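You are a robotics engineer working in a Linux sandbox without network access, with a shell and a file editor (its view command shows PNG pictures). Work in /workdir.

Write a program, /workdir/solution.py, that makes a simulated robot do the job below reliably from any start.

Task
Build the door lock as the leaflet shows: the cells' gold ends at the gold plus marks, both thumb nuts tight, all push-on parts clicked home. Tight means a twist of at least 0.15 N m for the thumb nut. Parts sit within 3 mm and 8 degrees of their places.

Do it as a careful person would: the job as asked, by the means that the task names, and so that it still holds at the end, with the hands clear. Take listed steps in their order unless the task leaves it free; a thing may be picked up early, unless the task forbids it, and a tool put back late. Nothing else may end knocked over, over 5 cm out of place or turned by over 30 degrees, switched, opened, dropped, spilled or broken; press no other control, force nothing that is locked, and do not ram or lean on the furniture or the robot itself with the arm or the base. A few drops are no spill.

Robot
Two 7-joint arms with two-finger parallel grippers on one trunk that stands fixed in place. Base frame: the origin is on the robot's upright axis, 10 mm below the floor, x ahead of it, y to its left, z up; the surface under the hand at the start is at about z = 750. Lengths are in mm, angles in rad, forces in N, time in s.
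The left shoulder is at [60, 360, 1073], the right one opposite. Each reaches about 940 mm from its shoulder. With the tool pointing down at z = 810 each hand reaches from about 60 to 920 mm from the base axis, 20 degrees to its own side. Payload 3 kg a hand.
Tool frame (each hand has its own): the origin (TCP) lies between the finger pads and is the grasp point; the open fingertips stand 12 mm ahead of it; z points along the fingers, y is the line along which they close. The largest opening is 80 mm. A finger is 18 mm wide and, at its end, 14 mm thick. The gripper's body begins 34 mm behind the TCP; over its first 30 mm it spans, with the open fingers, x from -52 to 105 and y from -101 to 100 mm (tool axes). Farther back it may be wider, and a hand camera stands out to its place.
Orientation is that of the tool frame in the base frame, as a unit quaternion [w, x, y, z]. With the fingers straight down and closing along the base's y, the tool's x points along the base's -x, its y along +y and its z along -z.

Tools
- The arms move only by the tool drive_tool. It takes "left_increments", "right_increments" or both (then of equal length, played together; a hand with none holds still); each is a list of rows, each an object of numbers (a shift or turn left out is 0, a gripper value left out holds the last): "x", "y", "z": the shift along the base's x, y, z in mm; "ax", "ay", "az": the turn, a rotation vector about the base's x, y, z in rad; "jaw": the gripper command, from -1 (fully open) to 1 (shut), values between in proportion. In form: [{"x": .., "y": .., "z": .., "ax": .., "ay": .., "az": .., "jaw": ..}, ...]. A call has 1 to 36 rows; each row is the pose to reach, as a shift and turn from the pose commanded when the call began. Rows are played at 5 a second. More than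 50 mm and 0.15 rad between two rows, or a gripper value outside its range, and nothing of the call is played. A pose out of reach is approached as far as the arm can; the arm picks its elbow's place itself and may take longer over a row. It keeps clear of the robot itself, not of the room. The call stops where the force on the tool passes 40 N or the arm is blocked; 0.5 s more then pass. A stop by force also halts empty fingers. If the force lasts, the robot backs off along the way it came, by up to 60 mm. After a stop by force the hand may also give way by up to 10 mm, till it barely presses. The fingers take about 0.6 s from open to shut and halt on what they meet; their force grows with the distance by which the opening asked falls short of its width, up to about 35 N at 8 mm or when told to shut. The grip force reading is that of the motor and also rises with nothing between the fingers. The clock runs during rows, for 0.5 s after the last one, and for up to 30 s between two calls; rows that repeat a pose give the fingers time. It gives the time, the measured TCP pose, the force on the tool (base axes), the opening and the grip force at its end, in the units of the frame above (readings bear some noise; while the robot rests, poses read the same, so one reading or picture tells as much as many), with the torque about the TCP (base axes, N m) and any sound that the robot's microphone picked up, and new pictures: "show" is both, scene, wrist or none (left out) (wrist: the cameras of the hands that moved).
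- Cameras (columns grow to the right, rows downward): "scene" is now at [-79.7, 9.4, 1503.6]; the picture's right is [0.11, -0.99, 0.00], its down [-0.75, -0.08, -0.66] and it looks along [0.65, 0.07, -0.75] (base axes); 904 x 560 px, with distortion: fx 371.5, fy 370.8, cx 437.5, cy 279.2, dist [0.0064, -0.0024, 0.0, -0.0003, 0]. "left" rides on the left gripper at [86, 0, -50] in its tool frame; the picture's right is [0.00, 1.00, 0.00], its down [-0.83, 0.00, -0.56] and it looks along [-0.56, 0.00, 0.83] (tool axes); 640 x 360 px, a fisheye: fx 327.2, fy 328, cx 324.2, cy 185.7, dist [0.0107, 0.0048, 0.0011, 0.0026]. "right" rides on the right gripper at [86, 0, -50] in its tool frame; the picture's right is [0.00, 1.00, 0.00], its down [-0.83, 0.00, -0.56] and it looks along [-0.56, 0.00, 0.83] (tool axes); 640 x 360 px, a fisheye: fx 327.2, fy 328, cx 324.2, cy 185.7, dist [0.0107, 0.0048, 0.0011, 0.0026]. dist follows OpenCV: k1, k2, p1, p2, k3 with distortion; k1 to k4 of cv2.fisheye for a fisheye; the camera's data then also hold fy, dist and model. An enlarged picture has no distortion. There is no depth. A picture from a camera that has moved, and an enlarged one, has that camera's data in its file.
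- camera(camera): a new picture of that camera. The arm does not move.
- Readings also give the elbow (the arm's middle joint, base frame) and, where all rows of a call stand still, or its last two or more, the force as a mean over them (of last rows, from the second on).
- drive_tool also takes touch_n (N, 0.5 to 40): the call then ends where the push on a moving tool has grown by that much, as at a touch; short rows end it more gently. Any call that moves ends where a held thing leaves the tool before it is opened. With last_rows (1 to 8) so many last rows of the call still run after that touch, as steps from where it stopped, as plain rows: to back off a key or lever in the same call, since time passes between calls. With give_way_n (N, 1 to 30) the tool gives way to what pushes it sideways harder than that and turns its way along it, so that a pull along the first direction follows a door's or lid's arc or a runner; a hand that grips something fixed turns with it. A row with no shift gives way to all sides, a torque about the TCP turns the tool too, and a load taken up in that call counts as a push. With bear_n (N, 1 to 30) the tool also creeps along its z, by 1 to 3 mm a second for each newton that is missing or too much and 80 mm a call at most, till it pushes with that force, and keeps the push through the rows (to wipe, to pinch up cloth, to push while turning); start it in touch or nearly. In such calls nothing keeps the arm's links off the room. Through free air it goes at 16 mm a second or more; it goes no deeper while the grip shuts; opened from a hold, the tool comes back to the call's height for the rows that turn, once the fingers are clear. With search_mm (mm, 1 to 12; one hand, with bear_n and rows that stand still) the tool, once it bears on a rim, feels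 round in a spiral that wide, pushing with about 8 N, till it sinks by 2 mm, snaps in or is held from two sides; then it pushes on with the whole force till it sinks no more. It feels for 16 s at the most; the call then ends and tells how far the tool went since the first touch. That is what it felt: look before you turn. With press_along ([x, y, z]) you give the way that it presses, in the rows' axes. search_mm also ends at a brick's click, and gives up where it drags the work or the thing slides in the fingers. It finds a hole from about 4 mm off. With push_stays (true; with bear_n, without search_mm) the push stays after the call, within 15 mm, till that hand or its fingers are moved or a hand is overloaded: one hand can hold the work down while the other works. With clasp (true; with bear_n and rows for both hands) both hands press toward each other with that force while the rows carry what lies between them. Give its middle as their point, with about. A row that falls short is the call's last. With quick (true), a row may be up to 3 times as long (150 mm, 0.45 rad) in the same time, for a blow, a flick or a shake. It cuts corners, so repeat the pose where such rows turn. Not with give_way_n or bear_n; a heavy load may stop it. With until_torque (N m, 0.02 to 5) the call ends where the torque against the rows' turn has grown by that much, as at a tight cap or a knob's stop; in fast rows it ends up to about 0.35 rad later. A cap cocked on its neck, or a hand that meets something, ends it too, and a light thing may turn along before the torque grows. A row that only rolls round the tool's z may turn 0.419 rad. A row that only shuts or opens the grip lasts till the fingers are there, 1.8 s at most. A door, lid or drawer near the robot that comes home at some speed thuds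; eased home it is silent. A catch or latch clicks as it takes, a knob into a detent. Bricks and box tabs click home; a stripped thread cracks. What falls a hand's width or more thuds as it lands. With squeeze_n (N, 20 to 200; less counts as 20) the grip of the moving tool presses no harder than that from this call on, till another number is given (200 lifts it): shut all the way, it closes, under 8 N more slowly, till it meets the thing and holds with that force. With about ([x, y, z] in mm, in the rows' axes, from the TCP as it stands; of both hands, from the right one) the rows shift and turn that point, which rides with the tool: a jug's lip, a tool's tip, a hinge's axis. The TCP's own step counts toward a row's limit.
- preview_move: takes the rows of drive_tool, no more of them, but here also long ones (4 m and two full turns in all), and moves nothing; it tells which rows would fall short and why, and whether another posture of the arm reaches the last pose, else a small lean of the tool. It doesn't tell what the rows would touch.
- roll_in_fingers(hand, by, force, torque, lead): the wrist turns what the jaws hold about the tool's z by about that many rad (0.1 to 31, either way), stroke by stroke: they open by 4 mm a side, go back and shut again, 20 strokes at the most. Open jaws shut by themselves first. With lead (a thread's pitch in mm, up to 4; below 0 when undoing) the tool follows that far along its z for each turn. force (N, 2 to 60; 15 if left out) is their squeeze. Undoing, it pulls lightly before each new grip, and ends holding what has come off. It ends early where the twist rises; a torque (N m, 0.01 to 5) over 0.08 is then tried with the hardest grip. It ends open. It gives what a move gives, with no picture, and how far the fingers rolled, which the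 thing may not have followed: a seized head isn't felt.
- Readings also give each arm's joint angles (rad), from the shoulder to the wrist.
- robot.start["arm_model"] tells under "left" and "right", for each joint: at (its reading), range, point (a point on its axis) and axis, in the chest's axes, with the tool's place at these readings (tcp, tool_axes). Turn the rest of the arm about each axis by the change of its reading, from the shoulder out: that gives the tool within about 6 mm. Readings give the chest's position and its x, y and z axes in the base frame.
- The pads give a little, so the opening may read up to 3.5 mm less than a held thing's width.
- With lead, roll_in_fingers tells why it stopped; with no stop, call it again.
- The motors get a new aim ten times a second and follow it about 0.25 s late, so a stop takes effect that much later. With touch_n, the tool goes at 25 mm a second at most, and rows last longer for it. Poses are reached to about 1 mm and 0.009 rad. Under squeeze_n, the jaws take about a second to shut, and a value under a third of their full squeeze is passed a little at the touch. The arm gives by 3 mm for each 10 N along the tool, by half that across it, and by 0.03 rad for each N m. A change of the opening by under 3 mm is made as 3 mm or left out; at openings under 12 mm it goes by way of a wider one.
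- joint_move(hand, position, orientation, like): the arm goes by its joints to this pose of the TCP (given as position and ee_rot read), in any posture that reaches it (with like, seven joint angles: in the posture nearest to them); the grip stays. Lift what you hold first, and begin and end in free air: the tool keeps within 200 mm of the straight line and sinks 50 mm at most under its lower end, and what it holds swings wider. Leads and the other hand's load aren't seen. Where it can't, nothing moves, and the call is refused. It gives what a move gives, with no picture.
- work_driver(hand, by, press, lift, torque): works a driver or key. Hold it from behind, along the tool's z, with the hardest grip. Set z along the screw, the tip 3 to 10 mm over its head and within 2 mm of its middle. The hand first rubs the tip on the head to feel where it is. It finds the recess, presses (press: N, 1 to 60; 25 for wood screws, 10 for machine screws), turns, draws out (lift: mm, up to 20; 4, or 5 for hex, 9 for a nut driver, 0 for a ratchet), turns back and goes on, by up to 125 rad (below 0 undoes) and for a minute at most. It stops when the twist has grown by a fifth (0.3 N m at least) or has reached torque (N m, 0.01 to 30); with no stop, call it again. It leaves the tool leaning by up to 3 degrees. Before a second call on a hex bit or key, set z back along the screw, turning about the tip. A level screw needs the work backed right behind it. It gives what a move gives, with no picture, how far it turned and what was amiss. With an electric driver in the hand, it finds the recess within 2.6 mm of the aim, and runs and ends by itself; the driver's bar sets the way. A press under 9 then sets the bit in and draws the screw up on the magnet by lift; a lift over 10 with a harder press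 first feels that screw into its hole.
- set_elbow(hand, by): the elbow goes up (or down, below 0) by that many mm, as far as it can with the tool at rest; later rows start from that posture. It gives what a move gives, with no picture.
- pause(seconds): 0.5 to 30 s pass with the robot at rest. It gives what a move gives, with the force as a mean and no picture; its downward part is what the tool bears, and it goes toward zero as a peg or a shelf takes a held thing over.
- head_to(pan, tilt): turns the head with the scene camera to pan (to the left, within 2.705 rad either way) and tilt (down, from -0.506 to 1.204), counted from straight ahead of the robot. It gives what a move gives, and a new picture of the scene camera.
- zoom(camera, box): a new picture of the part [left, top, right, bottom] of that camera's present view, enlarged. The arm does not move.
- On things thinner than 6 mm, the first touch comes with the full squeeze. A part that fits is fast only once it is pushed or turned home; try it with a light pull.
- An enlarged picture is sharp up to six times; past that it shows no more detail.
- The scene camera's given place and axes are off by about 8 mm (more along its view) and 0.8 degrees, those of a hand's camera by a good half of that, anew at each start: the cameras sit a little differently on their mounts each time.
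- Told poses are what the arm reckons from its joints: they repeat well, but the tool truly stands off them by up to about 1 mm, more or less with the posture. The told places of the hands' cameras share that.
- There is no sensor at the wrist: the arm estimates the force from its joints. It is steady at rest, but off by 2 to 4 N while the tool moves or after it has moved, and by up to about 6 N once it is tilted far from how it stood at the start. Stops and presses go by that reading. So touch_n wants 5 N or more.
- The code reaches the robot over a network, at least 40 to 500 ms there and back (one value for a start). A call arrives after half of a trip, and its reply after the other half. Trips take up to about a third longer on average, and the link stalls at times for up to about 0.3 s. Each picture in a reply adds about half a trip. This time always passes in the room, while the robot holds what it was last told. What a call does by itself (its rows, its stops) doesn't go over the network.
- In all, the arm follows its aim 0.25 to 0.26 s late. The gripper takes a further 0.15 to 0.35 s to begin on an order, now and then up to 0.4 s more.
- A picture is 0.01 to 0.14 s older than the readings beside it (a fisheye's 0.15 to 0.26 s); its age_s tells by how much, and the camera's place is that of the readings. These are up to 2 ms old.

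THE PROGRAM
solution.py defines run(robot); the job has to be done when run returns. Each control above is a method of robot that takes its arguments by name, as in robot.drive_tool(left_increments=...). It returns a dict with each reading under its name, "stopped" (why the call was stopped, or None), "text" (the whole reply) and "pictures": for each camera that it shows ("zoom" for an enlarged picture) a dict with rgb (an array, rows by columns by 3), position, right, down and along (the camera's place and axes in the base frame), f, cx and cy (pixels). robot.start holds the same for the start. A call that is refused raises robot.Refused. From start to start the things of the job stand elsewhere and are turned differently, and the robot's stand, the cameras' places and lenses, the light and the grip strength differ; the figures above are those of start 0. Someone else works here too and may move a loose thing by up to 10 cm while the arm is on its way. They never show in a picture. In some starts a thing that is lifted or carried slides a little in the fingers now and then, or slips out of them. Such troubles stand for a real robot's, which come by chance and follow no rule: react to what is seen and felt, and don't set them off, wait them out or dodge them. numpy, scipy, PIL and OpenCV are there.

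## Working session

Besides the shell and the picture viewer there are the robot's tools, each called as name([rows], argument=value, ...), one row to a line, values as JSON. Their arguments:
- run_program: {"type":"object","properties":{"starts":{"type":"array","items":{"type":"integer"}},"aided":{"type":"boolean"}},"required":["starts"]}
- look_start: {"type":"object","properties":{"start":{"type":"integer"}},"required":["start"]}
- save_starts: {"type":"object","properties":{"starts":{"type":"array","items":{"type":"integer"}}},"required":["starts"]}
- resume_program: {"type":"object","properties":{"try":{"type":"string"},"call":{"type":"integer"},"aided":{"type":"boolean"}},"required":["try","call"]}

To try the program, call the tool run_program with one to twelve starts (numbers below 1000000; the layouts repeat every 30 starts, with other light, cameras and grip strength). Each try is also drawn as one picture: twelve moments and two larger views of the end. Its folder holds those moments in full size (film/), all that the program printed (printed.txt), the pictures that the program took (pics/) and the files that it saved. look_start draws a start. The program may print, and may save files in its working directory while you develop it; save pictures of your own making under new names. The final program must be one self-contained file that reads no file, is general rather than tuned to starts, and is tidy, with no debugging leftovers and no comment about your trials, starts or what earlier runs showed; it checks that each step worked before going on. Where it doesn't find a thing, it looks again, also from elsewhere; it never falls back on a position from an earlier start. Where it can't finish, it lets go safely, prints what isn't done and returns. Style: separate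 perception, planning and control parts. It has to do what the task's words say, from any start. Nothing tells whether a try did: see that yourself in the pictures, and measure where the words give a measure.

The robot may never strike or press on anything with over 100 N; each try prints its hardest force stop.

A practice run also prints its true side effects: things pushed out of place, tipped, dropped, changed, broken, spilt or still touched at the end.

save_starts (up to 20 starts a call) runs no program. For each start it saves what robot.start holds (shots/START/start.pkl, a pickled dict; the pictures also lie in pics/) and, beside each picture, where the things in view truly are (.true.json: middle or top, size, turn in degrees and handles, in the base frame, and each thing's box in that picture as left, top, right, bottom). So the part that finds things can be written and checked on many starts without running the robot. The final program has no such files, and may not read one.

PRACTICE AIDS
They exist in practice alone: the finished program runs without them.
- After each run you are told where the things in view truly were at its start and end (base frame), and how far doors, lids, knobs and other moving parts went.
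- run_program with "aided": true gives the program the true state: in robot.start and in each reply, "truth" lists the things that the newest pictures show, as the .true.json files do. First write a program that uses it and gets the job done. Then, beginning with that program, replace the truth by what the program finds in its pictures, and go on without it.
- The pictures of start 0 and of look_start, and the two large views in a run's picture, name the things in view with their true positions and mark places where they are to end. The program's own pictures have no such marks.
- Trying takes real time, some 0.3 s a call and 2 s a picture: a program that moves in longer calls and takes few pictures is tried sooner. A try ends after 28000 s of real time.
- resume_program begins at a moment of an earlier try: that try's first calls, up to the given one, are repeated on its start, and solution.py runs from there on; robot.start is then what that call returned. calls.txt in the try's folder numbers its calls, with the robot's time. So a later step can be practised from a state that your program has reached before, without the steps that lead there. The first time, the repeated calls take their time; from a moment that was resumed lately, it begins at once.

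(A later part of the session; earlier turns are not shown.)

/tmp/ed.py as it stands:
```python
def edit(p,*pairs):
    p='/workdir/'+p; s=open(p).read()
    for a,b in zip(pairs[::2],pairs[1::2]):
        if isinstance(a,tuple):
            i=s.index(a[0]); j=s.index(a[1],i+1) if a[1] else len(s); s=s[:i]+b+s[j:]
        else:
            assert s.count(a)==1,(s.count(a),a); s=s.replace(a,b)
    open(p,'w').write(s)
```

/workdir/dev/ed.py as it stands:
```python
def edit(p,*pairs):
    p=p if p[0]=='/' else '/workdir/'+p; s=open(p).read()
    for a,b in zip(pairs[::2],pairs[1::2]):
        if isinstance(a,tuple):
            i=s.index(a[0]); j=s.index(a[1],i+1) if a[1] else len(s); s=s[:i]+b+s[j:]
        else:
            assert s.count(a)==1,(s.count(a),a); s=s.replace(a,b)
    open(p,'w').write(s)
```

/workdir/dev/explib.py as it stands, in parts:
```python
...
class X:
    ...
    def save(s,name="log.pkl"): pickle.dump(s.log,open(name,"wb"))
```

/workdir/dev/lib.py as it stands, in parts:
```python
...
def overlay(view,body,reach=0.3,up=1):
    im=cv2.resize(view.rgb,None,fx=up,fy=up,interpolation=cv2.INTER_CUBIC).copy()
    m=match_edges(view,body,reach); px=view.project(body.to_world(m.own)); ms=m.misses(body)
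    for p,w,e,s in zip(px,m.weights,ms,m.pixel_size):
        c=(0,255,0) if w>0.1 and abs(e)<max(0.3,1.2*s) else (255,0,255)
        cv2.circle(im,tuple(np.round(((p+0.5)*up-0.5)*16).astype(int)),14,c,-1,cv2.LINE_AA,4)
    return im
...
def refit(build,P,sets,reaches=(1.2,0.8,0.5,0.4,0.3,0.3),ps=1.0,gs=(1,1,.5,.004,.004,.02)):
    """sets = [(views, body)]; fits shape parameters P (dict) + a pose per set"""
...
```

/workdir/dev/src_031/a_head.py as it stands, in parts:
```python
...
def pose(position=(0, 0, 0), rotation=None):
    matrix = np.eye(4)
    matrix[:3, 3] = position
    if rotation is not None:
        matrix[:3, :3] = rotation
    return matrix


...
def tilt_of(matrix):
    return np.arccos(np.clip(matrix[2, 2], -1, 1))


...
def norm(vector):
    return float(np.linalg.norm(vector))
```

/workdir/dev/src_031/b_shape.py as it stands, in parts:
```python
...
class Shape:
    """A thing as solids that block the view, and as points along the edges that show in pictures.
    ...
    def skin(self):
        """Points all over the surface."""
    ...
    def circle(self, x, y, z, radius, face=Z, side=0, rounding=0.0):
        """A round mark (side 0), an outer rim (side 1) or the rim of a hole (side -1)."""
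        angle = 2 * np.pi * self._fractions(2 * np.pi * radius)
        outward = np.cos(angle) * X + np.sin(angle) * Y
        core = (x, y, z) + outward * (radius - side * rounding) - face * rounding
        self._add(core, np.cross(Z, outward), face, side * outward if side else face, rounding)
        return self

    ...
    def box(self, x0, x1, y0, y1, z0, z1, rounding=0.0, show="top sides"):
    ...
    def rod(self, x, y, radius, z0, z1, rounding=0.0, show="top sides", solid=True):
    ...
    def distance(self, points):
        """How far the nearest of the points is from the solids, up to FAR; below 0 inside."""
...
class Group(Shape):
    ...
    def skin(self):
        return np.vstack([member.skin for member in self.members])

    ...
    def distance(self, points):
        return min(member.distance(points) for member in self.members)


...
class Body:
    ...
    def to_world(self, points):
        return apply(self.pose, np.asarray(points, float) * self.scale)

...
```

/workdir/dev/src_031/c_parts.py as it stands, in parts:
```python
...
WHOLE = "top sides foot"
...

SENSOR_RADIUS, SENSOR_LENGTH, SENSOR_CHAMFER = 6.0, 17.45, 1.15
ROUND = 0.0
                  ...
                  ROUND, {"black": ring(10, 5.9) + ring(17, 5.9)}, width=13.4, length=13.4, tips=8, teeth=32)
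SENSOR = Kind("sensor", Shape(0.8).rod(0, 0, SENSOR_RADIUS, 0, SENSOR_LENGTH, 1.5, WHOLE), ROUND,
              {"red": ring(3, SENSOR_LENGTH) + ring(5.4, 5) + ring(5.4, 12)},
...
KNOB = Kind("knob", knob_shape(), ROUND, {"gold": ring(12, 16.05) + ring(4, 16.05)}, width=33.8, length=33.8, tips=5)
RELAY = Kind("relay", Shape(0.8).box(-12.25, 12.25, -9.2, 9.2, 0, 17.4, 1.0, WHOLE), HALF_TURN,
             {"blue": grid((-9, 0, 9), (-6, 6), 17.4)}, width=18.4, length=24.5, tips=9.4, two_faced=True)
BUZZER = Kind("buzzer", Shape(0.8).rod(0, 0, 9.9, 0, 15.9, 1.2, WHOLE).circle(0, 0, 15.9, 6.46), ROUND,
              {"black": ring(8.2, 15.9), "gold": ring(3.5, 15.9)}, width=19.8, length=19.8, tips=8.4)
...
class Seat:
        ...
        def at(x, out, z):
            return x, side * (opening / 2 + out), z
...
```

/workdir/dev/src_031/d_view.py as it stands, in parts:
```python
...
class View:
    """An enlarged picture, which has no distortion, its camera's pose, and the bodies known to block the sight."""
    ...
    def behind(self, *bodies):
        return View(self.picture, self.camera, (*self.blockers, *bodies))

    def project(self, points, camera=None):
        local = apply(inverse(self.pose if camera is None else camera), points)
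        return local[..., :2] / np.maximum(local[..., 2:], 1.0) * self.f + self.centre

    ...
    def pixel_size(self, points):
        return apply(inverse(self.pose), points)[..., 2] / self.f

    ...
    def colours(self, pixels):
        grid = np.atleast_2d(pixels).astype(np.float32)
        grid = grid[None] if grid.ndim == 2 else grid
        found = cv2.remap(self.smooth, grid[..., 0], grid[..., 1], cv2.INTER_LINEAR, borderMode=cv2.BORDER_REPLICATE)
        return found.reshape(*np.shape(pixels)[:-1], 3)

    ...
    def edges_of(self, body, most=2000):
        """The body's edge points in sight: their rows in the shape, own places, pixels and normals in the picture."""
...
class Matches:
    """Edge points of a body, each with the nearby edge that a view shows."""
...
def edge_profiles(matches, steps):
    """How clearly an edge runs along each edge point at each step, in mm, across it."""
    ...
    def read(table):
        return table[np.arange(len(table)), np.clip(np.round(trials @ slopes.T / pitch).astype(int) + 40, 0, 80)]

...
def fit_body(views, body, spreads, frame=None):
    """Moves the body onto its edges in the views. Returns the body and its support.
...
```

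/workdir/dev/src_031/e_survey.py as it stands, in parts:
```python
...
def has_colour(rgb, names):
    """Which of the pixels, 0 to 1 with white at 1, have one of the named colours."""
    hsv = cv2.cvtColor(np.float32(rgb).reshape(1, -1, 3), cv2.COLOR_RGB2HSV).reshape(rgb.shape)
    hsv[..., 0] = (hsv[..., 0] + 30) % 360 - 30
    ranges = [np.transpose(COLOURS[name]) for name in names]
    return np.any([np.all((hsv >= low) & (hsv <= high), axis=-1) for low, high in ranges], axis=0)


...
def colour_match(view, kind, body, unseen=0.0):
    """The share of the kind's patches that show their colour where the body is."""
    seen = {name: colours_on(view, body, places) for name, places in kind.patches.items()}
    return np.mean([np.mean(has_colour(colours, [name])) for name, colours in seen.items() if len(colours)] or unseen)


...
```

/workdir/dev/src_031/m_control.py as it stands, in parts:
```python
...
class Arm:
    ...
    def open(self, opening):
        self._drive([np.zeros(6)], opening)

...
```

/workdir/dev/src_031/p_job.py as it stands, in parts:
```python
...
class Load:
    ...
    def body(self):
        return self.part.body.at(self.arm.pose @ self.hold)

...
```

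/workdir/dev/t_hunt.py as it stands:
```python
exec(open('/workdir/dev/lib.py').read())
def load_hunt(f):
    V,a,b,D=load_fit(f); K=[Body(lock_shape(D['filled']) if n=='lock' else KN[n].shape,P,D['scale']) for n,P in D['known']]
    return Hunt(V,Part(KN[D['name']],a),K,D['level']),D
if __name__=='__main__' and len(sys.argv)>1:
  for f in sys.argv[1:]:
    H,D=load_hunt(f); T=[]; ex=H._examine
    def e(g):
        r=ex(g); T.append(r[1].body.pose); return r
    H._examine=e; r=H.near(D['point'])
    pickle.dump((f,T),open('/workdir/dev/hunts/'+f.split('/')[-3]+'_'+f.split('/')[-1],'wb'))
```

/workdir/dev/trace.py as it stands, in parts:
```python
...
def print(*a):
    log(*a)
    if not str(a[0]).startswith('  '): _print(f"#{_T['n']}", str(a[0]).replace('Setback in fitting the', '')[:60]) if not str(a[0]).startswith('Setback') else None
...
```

```bash
cd /workdir && cat > dev/t.sh <<'E'
#!/bin/bash
awk -v a=$2 -v b=$3 '{n=substr($1,2)+0} n>=a&&n<=b' /workdir/runs/$1/trace.txt | grep -v "${4:-settle\|follow_lock\|see_load}" | cut -c1-150; echo
E
chmod +x dev/t.sh; dev/t.sh 031_start28 686 860 "settle\|follow_lock\|see_load\|took\|take\|lower\|==\|survey"; cat > dev/stats.py <<'E'
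import glob,re,sys,numpy as np,collections
np.set_printoptions(precision=1,suppress=True,linewidth=200)
S=collections.defaultdict(lambda:collections.defaultdict(list))
for f in [f for a in sys.argv[1:] for f in glob.glob(f'/workdir/runs/{a}*/trace.txt')]:
    for l in open(f):
        m=re.search(r'(spot|take|sunk|inspect) ([a-z ]+?) (?:True |False )?\[([^\]]*)\]',l)
        if m:
            v=np.array(m[3].split(),float); s=re.search(r'sup (\S+)',l)
            S[m[2]][m[1]].append(np.r_[v,float(s[1]) if s else 0])
for k,d in S.items():
    A={t:np.array(v) for t,v in d.items()}
    print(f'{k:14}',*[f"{t} z {np.median(a[:,2]):.1f}±{a[:,2].std():.1f} sup {np.percentile(a[:,3],10):.2f}" for t,a in A.items() if t!='sunk'],'sunk',np.sort(A['sunk'][:,2]) if 'sunk' in A and k!='cell' else '')
E
python dev/stats.py 031
```

```text
#686 1269s Setback in fitting the relay: the relay did not click
#711 1311s        press 33.0 None [-0.2  0.4  0.1] [ 0.3  1.  -0.6]
#713 1314s Setback in fitting the relay: the relay did not click
#731 1354s   hunt relay [493. -63.] 14s None
#738 1383s   hunt relay [528. -11.] 14s at [494. -64.  14.] tilt 3.11 sup 0.73 col 0.84
#738 1383s   move relay left [494. -64. 771.] -> [344. -68. 760.] lean 0.44 cost 30.9 weak 25.4 w 25 tilt 3.11 1.74
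#744 1417s      spot relay [-1.   0.6 -0.4] -15 sup 0.9 col 0.0
#765 1459s   hunt relay [340. -60.] 14s at [339. -59.  10.] tilt 1.58 sup 0.68 col 0.95
#765 1459s   move relay left [344. -67. 758.] -> [382. -81. 750.] lean 0.44 cost 9.9 weak 4.8 w 25 tilt 1.58 0.2
#767 1478s      spot relay [-0.4  0.5  1.6] 0 sup 0.99 col 1.0
#779 1502s   move relay left [378. -79. 748.] -> seat lean 0.0 cost 1.7 weak 0.0 w 25 tilt 0.0 0.0
#781 1506s      spot relay [-0.7 -1.5  0.3] -16 sup 0.91 col 1.0
#792 1522s      sunk relay True [ 0.5 -0.1  0.8]
#802 1535s    ! drive_tool heard: snap
#803 1536s        press 33.0 None [-0.7  0.5 -0.6] [ 0.8 -0.4  0.6]
#807 1539s      inspect relay [ 0.1 -0.3 -0.1] [ 1  0 15] sup 0.72
#807 1539s   move buzzer right [ 849. -157.  748.] -> [ 740. -200.  748.] lean 0.25 cost 5.1 weak 1.6 w 20 tilt 0.0 0.0
#812 1555s      spot buzzer [ 1.6 -0.1 -1.4] -6 sup 0.93 col 1.0
#824 1576s   move buzzer right [ 740. -200.  748.] -> seat lean 0.0 cost 3.8 weak 1.6 w 20 tilt 0.0 0.0
#827 1582s      spot buzzer [-1.8 -0.4 -1.3] 9 sup 0.94 col 1.0
#839 1600s      sunk buzzer True [ 0.5 -0.2  2.9]
#848 1612s    ! drive_tool heard: snap
#849 1614s        press 33.0 None [-0.7  0.4  0. ] [ 1.3 -0.4 -2. ]
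#853 1616s      inspect buzzer [-0.2 -0.4  0. ] [2 0 0] sup 0.95
#853 1616s   move cell right [ 621. -327.  748.] -> seat lean 0.0 cost 3.1 weak 0.0 w 52 tilt 0.0 0.0
#855 1621s      spot cell [-4.5  4.3  0.2] -4 sup 0.96 col 1.0

case           spot z -0.3±0.5 sup 0.73 sunk 
lock           take z 0.1±0.2 sup 0.64 sunk 
circuit board  spot z -0.9±0.6 sup 0.77 take z -0.6±0.4 sup 0.74 inspect z 0.1±0.1 sup 0.71 sunk [-0.4 -0.4  0.   0.1  0.1  0.2  0.3  0.8  1.   1.2  1.3  1.4]
deadbolt       spot z -0.3±0.3 sup 0.78 take z -0.1±0.3 sup 0.78 inspect z -0.1±0.1 sup 0.85 sunk [-0.5 -0.1  0.1  0.1  0.2  0.3  0.3  0.3  0.5  0.6  0.7  0.9]
yellow gear    spot z -0.3±0.4 sup 0.87 take z -0.8±0.6 sup 0.72 inspect z 0.1±0.1 sup 0.67 sunk [-0.6 -0.5 -0.5 -0.3 -0.3 -0.3 -0.3 -0.2 -0.1 -0.1  0.1  1. ]
white gear     spot z -0.5±0.3 sup 0.86 take z -0.5±0.5 sup 0.82 inspect z 0.1±0.1 sup 0.83 sunk [-0.5 -0.4 -0.3 -0.3 -0.3 -0.2 -0.2 -0.1 -0.   0.2  0.2  0.6]
black gear     spot z -1.0±0.4 sup 0.82 take z -0.1±0.3 sup 0.64 inspect z 0.0±0.2 sup 0.76 sunk [-0.6 -0.4 -0.2 -0.1  0.  -0.   0.1  0.1  0.1  0.2  0.6  0.7]
sensor         spot z -0.4±1.0 sup 0.76 take z 0.0±0.7 sup 0.74 inspect z 0.0±0.0 sup 0.91 sunk [0.4 0.8 1.  1.2 1.3 1.4 1.6 1.7 2.  2.2 2.3 3. ]
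motor          spot z -0.6±0.3 sup 0.82 take z -0.4±0.5 sup 0.82 inspect z 0.1±0.1 sup 0.88 sunk [2.2 2.3 2.4 2.4 2.5 3.  3.1 3.2 3.2 3.5 3.8 4. ]
gear cover     spot z -0.5±0.4 sup 0.26 take z 0.0±0.3 sup 0.73 inspect z 0.0±0.1 sup 0.81 sunk [-0.5 -0.2 -0.1  0.1  0.1  0.1  0.2  0.3  0.3  0.5  0.8]
thumb nut      spot z -0.5±0.3 sup 0.96 take z -0.2±0.5 sup 0.92 inspect z 0.0±0.1 sup 0.80 sunk [3.  3.1 3.1 3.4 3.4 3.5 4.  4.1 4.2 4.4 4.5 4.5 4.6 4.6 4.7 4.7 4.8 5.  5.2 5.3 5.7 6. ]
button         spot z -0.2±0.3 sup 0.76 take z -0.5±0.4 sup 0.82 inspect z 0.0±0.1 sup 0.89 sunk [-1.2 -1.  -0.7 -0.5 -0.4 -0.3 -0.1 -0.  -0.   0.1  1.5  2.3]
knob           spot z -1.0±0.4 sup 0.81 take z 0.0±0.3 sup 0.79 inspect z -0.1±0.1 sup 0.85 sunk [-4.7 -4.4 -3.4 -0.2 -0.1 -0.1  0.1  0.2  0.5  0.6  0.7]
relay          spot z 0.1±0.6 sup 0.87 take z -0.9±0.6 sup 0.84 inspect z 0.0±0.1 sup 0.75 sunk [-0.6 -0.3  0.1  0.1  0.2  0.5  0.5  0.7  0.8  0.9  1.3  1.7  3.5  3.6  3.7  3.9]
buzzer         spot z -0.6±0.5 sup 0.93 take z -0.6±0.4 sup 0.88 inspect z 0.0±0.1 sup 0.89 sunk [0.1 0.3 0.3 0.6 0.6 0.8 0.9 0.9 1.3 2.9 3.1]
cell           spot z 0.6±1.0 sup 0.89 take z 1.9±1.0 sup 0.88 inspect z 0.0±0.1 sup 0.77 sunk 
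battery cover  spot z -0.8±0.6 sup 0.59 take z 0.0±0.3 sup 0.74 inspect z 0.1±0.1 sup 0.87 sunk [-0.6 -0.6 -0.5 -0.3 -0.2 -0.2 -0.1  0.1  0.1  0.5  0.5  8.9]
```

```bash
cd /workdir && export OMP_NUM_THREADS=1 && cat > /tmp/r2.py <<'E'
exec(open('/workdir/dev/lib.py').read())
import collections
SETS=collections.defaultdict(list)
for f in sorted(glob.glob('/workdir/runs/031*/fits/*_take.pkl')):
    D=pickle.load(open(f,'rb'))
    if tilt_of(D['end'])<0.05 and len(SETS[D['name']])<12: SETS[D['name']].append(f)
def sets(n): return [(V,b) for V,a,b,D in map(load_fit,SETS[n])]
def go(n,build,P):
    S=sets(n); print(n,P); B=refit(build,P,S,(0.5,0.4,0.3,0.3),gs=(1.5,1.5,1.5,.003,.003,.02)); print('   dz',np.array([(b.position-a.position)[2] for b,(_,a) in zip(B,S)]).round(1)); return [(v,b) for (V,_),b in zip(S,B) for v in V]
R=go('relay',lambda a,b,h,r:Shape(0.8).box(-a,a,-b,b,0,h,r,WHOLE),dict(a=12.25,b=9.2,h=17.4,r=1.0))
go('buzzer',lambda R,h,r,c:Shape(0.8).rod(0,0,R,0,h,r,WHOLE).circle(0,0,h,c),dict(R=9.9,h=15.9,r=1.2,c=6.46))
go('button',lambda R,h,r:Shape(0.8).rod(0,0,R,3.3,h,r,WHOLE),dict(R=10.47,h=12.55,r=1.2))
go('sensor',lambda R,h,r,c:Shape(0.8).rod(0,0,R,0,h,r,'top sides').circle(0,0,c,R,-Z,1),dict(R=6,h=17.45,r=1.8,c=1.15))
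save([overlay(v,b) for v,b in R[:12]],4,size=440)
E
python /tmp/r2.py
```

```text
relay {'a': 12.25, 'b': 9.2, 'h': 17.4, 'r': 1.0}
{'a': 12.34, 'b': 9.35, 'h': 16.86, 'r': 0.84} [0.97, 0.95, 0.99, 1.0, 0.9, 1.0, 0.94, 0.93, 0.91, 0.95, 0.95, 0.99]
   dz [ 0.1 -0.2  0.2  0.5  0.1  0.2 -0.8  0.5  0.4  0.4  0.4  0.1]
buzzer {'R': 9.9, 'h': 15.9, 'r': 1.2, 'c': 6.46}
{'R': 9.99, 'h': 15.82, 'r': 1.39, 'c': 6.51} [0.95, 0.89, 0.92, 0.84, 0.91, 0.93, 0.96, 0.91, 0.96, 0.96, 0.95, 0.96]
   dz [0.1 0.1 0.1 0.1 0.1 0.  0.1 0.  0.  0.1 0.1 0.1]
button {'R': 10.47, 'h': 12.55, 'r': 1.2}
{'R': 10.5, 'h': 12.53, 'r': 1.03} [0.98, 0.95, 0.92, 0.95, 0.62, 0.95, 0.94, 0.96, 0.84, 0.95, 0.96, 0.93]
   dz [-0.2 -0.2 -0.2 -0.   0.  -0.2 -0.2 -0.2 -0.3 -0.3  0.1 -0.2]
sensor {'R': 6, 'h': 17.45, 'r': 1.8, 'c': 1.15}
{'R': 5.98, 'h': 17.74, 'r': 2.32, 'c': 0.98} [1.0, 1.0, 1.0, 1.0, 0.85, 0.99, 0.99, 1.0, 1.0, 0.8, 1.0, 1.0]
   dz [ 0.2 -0.1  0.1  0.1 -0.1 -0.1 -0.   0.2  0.1 -0.2  0.1  0.1]
```

View /tmp/a.png

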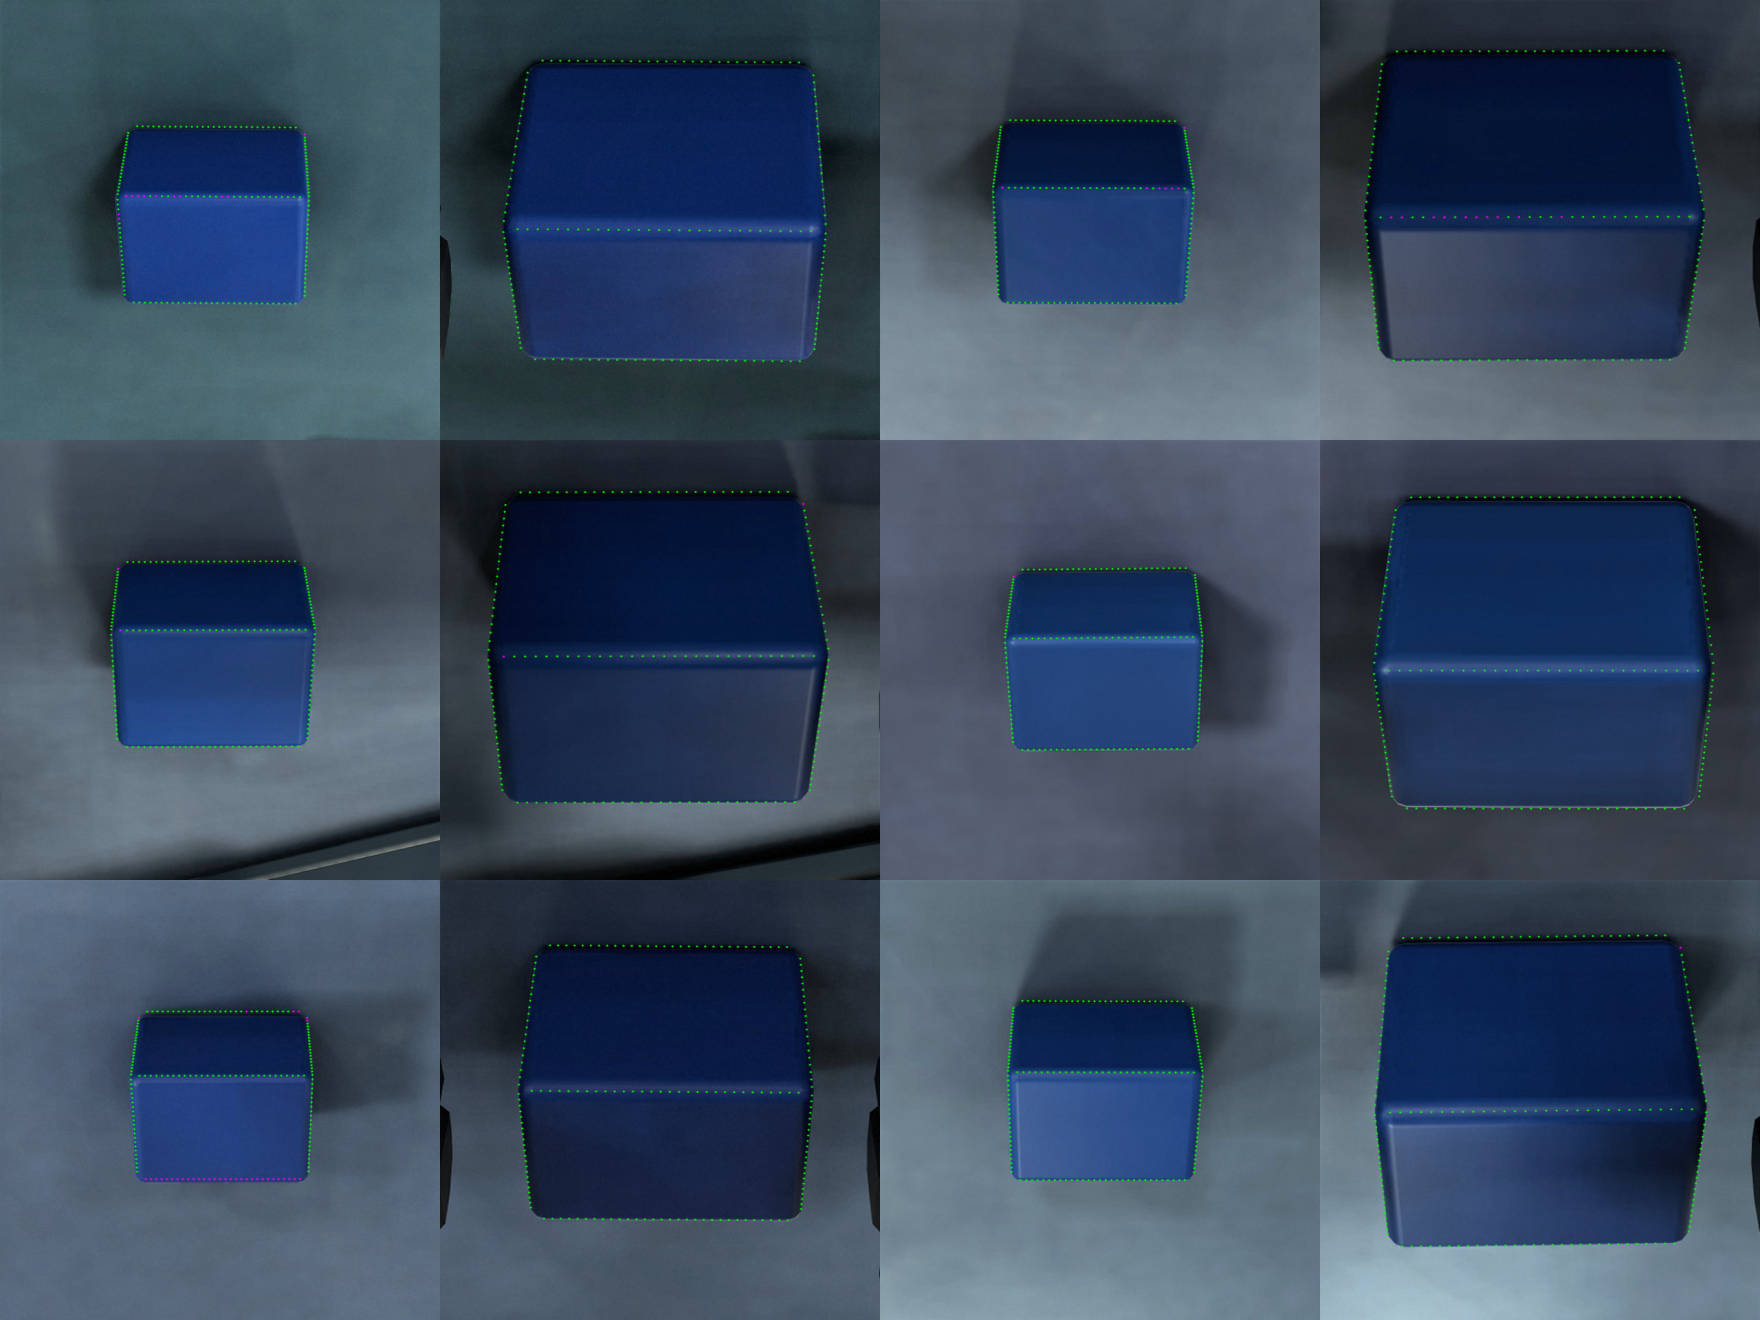

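```bash
cd /workdir && export OMP_NUM_THREADS=1 && cat > /tmp/p2.py <<'E'
exec(open('/workdir/dev/ed.py').read())
edit('src/c_parts.py','box(-12.25, 12.25, -9.2, 9.2, 0, 17.4, 1.0, WHOLE)','box(-12.35, 12.35, -9.35, 9.35, 0, 16.9, 0.9, WHOLE)','(-6, 6), 17.4)}, width=18.4, length=24.5','(-6, 6), 16.9)}, width=18.7, length=24.7',
'6.0, 17.45, 1.15','6.0, 17.7, 1.15','SENSOR_LENGTH, 1.5, WHOLE','SENSOR_LENGTH, 2.0, WHOLE','rod(0, 0, 9.9, 0, 15.9, 1.2, WHOLE).circle(0, 0, 15.9, 6.46)','rod(0, 0, 10, 0, 15.85, 1.35, WHOLE).circle(0, 0, 15.85, 6.5)')
E
python /tmp/p2.py; cat > /tmp/h2.py <<'E'
import sys; A=sys.argv[1:]; sys.argv=sys.argv[:1]
exec(open('/workdir/dev/t_hunt.py').read())
def clarity(view,body):
    rows, own, pixels, normals = view.edges_of(body, most=400)
    if len(rows)<10: return 0,len(rows)
    m=Matches(view, rows, own, normals, pixels, np.ones(len(rows)), view.pixel_size(body.to_world(own)))
    return edge_profiles(m,np.linspace(-0.3,0.3,5)).max(axis=1).mean(),len(rows)
for g in sorted(glob.glob('/workdir/dev/hunts/*'))[int(A[0])::2]:
    f,T=pickle.load(open(g,'rb')); H,D=load_hunt(f); R=[]; views=[v.behind(*H.known) for v in H.views]
    for P in T:
        b=H.last.at(P); inside = b.middle + 0.7 * (b.skin[::9] - b.middle)
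        tinted = np.mean([has_colour(v.colours(v.project(inside)) / v.camera.white, H.kind.patches) for v in views])
        col=np.mean([colour_match(v,H.kind,b,unseen=tinted) for v in views])
        F=[fit_body([v],b,(0.6,0.6,0.6,0.01,0.01,0.01),pose(b.middle)) for v in views]
        C=np.array([clarity(v,x) for v,(x,_) in zip(views,F)])
        ins=np.mean([len(v.edges_of(b)[0]) for v in views])/np.mean([len(View(v.picture,v.camera).edges_of(b)[0]) for v in views])
        ov=-min(b.bottom - H.level, *(o.distance(b.skin[::3]) for o in H.known))
        R.append(dict(cl=C[:,0].mean(),mn=C[:,0].min(),sup=np.mean([s for _,s in F]),tint=tinted,col=col,ins=ins,ov=ov,mid=b.middle-Z*H.level,tilt=tilt_of(P),P=P))
    pickle.dump((f,H.kind.name,D['point'],D['found'],R),open('/tmp/hf_'+g.split('/')[-1],'wb'))
E
python /tmp/h2.py 0 2>/dev/null & python /tmp/h2.py 1 2>/dev/null; wait; cat > /tmp/h3.py <<'E'
import pickle,glob,numpy as np
for g in sorted(glob.glob('/tmp/hf_*')):
    f,n,p,found,R=pickle.load(open(g,'rb')); R.sort(key=lambda r:-(r['cl']+0.15*(r['tint']+r['col'])))
    r=R[0]; print(f[14:16],f[-13:-9],n[:6],int(found),f"d{np.linalg.norm((r['mid']-p)[:2]):.0f}",r['mid'].round().astype(int),*[f"{k} {r[k]:.2f}" for k in ('tilt','cl','sup','tint','col','ins')],f"ov {r['ov']:.0f}")
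E
python /tmp/h3.py
```

```text
13 0053 circui 1 d18 [664 408   5] tilt 0.03 cl 0.71 sup 0.77 tint 0.89 col 0.96 ins 1.00 ov 2
13 0078 circui 0 d63 [630 354  22] tilt 1.43 cl 0.37 sup 0.36 tint 0.92 col 0.81 ins 1.00 ov 2
13 0085 circui 1 d3 [631 341   5] tilt 0.00 cl 0.72 sup 0.77 tint 0.88 col 0.96 ins 1.00 ov 1
13 0131 deadbo 1 d6 [440 236   8] tilt 0.01 cl 0.66 sup 0.84 tint 0.94 col 1.00 ins 1.00 ov 1
14 0121 yellow 1 d18 [634 -74  17] tilt 0.60 cl 0.62 sup 0.84 tint 1.00 col 1.00 ins 0.99 ov 1
14 0291 sensor 1 d1 [590  53  13] tilt 0.13 cl 0.64 sup 0.78 tint 0.92 col 0.88 ins 0.98 ov 1
14 0300 sensor 1 d1 [589  53  13] tilt 0.10 cl 0.66 sup 0.74 tint 0.88 col 0.77 ins 0.92 ov 1
14 0309 sensor 1 d1 [589  53  13] tilt 0.09 cl 0.66 sup 0.79 tint 0.89 col 0.83 ins 1.00 ov 1
14 0368 sensor 1 d1 [590  53  13] tilt 0.12 cl 0.65 sup 0.75 tint 0.87 col 0.82 ins 0.90 ov 1
14 0454 sensor 1 d1 [590  53  13] tilt 0.13 cl 0.64 sup 0.77 tint 0.88 col 0.83 ins 0.94 ov 1
14 0469 sensor 1 d0 [590  53  13] tilt 0.11 cl 0.65 sup 0.79 tint 0.90 col 0.85 ins 0.96 ov 1
14 0478 sensor 1 d1 [590  53  13] tilt 0.14 cl 0.64 sup 0.81 tint 0.88 col 0.88 ins 0.94 ov 1
14 0487 sensor 1 d1 [590  53  13] tilt 0.16 cl 0.64 sup 0.79 tint 0.90 col 0.86 ins 0.93 ov 1
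15 0135 white  0 d20 [586 133  11] tilt 3.05 cl 0.38 sup 0.42 tint 0.97 col 0.97 ins 0.88 ov 2
15 0142 white  0 d31 [587 130  10] tilt 3.00 cl 0.43 sup 0.55 tint 0.99 col 0.99 ins 0.92 ov 2
15 0149 white  0 d41 [586 130   9] tilt 2.95 cl 0.43 sup 0.54 tint 0.99 col 0.99 ins 0.94 ov 2
15 0156 white  0 d71 [584 124  14] tilt 2.22 cl 0.35 sup 0.42 tint 0.95 col 0.63 ins 1.00 ov 1
15 0163 white  0 d55 [520  80  26] tilt 1.79 cl 0.21 sup 0.26 tint 0.62 col 0.54 ins 0.99 ov -0
15 0173 white  0 d61 [447 132   8] tilt 2.21 cl 0.14 sup 0.15 tint 0.97 col 0.98 ins 1.00 ov 3
15 0183 white  0 d26 [491  55  19] tilt 2.22 cl 0.18 sup 0.22 tint 0.67 col 0.89 ins 1.00 ov -3
15 0193 white  0 d42 [686 -58  16] tilt 0.93 cl 0.30 sup 0.36 tint 0.84 col 0.85 ins 0.97 ov 2
15 0200 white  0 d10 [ 683 -237   23] tilt 1.25 cl 0.24 sup 0.22 tint 0.87 col 0.97 ins 1.00 ov -5
16 0151 black  0 d55 [360  37  33] tilt 0.86 cl 0.57 sup 0.80 tint 0.93 col 0.92 ins 0.99 ov 1
16 0158 black  1 d19 [360  37  33] tilt 0.86 cl 0.54 sup 0.78 tint 0.93 col 1.00 ins 1.00 ov 0
16 0507 button 1 d19 [416  56  37] tilt 0.03 cl 0.77 sup 0.91 tint 0.90 col 0.94 ins 1.00 ov -1
16 0710 cell 0 d63 [409  79  39] tilt 1.04 cl 0.22 sup 0.26 tint 0.83 col 0.71 ins 0.50 ov 7
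16 0717 cell 0 d28 [403  81  31] tilt 0.56 cl 0.52 sup 0.43 tint 0.69 col 0.67 ins 0.11 ov 7
16 0724 cell 0 d34 [406  80  34] tilt 0.31 cl 0.39 sup 0.50 tint 0.74 col 0.67 ins 0.23 ov 7
16 0731 cell 0 d55 [388 -18  20] tilt 0.74 cl 0.47 sup 0.41 tint 0.67 col 0.14 ins 0.71 ov 6
16 0738 cell 0 d39 [378 -18  18] tilt 0.15 cl 0.47 sup 0.48 tint 0.73 col 0.81 ins 0.69 ov 6
16 0748 cell 0 d46 [386 -28  21] tilt 0.90 cl 0.45 sup 0.42 tint 0.66 col 0.78 ins 0.63 ov 6
17 0190 sensor 1 d27 [522 -16  10] tilt 1.51 cl 0.68 sup 0.78 tint 0.95 col 0.91 ins 0.79 ov 0
17 0213 sensor 0 d65 [516 -17  21] tilt 2.30 cl 0.44 sup 0.55 tint 0.69 col 0.67 ins 1.00 ov -4
17 0223 sensor 1 d7 [522 -17   9] tilt 1.49 cl 0.76 sup 0.87 tint 1.00 col 0.95 ins 0.82 ov 1
17 0242 sensor 0 d64 [517 -20  18] tilt 2.30 cl 0.45 sup 0.54 tint 0.77 col 0.67 ins 1.00 ov -2
17 0252 sensor 0 d49 [529 -28  25] tilt 0.81 cl 0.31 sup 0.39 tint 0.45 col 0.36 ins 1.00 ov -6
17 0259 sensor 1 d5 [523 -19  10] tilt 1.55 cl 0.76 sup 0.93 tint 1.00 col 1.00 ins 0.80 ov 1
17 0281 sensor 1 d1 [523 -18   9] tilt 1.50 cl 0.76 sup 0.83 tint 1.00 col 1.00 ins 0.77 ov 1
17 0300 sensor 0 d63 [516 -21  18] tilt 2.22 cl 0.43 sup 0.52 tint 0.75 col 0.70 ins 1.00 ov -1
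17 0310 sensor 0 d48 [523 -29  22] tilt 0.98 cl 0.39 sup 0.43 tint 0.53 col 0.47 ins 1.00 ov -5
18 0057 circui 0 d24 [625   6  13] tilt 2.44 cl 0.38 sup 0.43 tint 0.86 col 0.86 ins 0.99 ov 2
18 0064 circui 0 d53 [639   7  14] tilt 0.45 cl 0.66 sup 0.68 tint 0.93 col 1.00 ins 0.91 ov 2
18 0074 circui 1 d41 [640   7  15] tilt 0.46 cl 0.69 sup 0.69 tint 0.93 col 1.00 ins 1.00 ov 0
18 0101 circui 1 d47 [569 -13  -5] tilt 3.11 cl 0.74 sup 0.79 tint 0.90 col 0.90 ins 1.00 ov 11
18 0274 motor 0 d52 [551 -40  23] tilt 2.14 cl 0.37 sup 0.37 tint 1.00 col 0.89 ins 1.00 ov -3
18 0281 motor 0 d46 [592 -43  27] tilt 1.98 cl 0.25 sup 0.33 tint 0.97 col 0.66 ins 1.00 ov -4
18 0288 motor 0 d1 [541 -43   6] tilt 0.10 cl 0.66 sup 0.67 tint 0.95 col 1.00 ins 1.00 ov 3
18 0298 motor 0 d45 [593  55  49] tilt 1.27 cl 0.31 sup 0.38 tint 1.00 col 0.67 ins 1.00 ov -14
18 0308 motor 0 d51 [691 -80  27] tilt 1.97 cl 0.24 sup 0.32 tint 0.97 col 0.76 ins 1.00 ov -4
18 0364 motor 0 d2 [542 -43   5] tilt 2.85 cl 0.63 sup 0.63 tint 0.91 col 0.91 ins 1.00 ov 4
18 0440 motor 0 d1 [541 -43   6] tilt 2.77 cl 0.59 sup 0.57 tint 0.95 col 0.95 ins 1.00 ov 3
18 0516 motor 1 d1 [541 -44   7] tilt 0.03 cl 0.67 sup 0.72 tint 0.95 col 1.00 ins 1.00 ov 1
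18 0606 motor 0 d1 [697  17  13] tilt 1.62 cl 0.51 sup 0.42 tint 0.98 col 0.89 ins 0.92 ov 1
18 0616 motor 0 d50 [692 -81  27] tilt 2.00 cl 0.22 sup 0.28 tint 0.95 col 0.80 ins 1.00 ov -4
18 0626 motor 0 d41 [597  52  50] tilt 1.89 cl 0.26 sup 0.37 tint 0.99 col 0.89 ins 1.00 ov -14
18 0636 motor 0 d41 [597 -36  22] tilt 2.38 cl 0.22 sup 0.26 tint 0.90 col 0.90 ins 0.98 ov 1
18 0646 motor 0 d65 [641 153  18] tilt 1.78 cl 0.18 sup 0.28 tint 0.85 col 0.78 ins 1.00 ov 3
```

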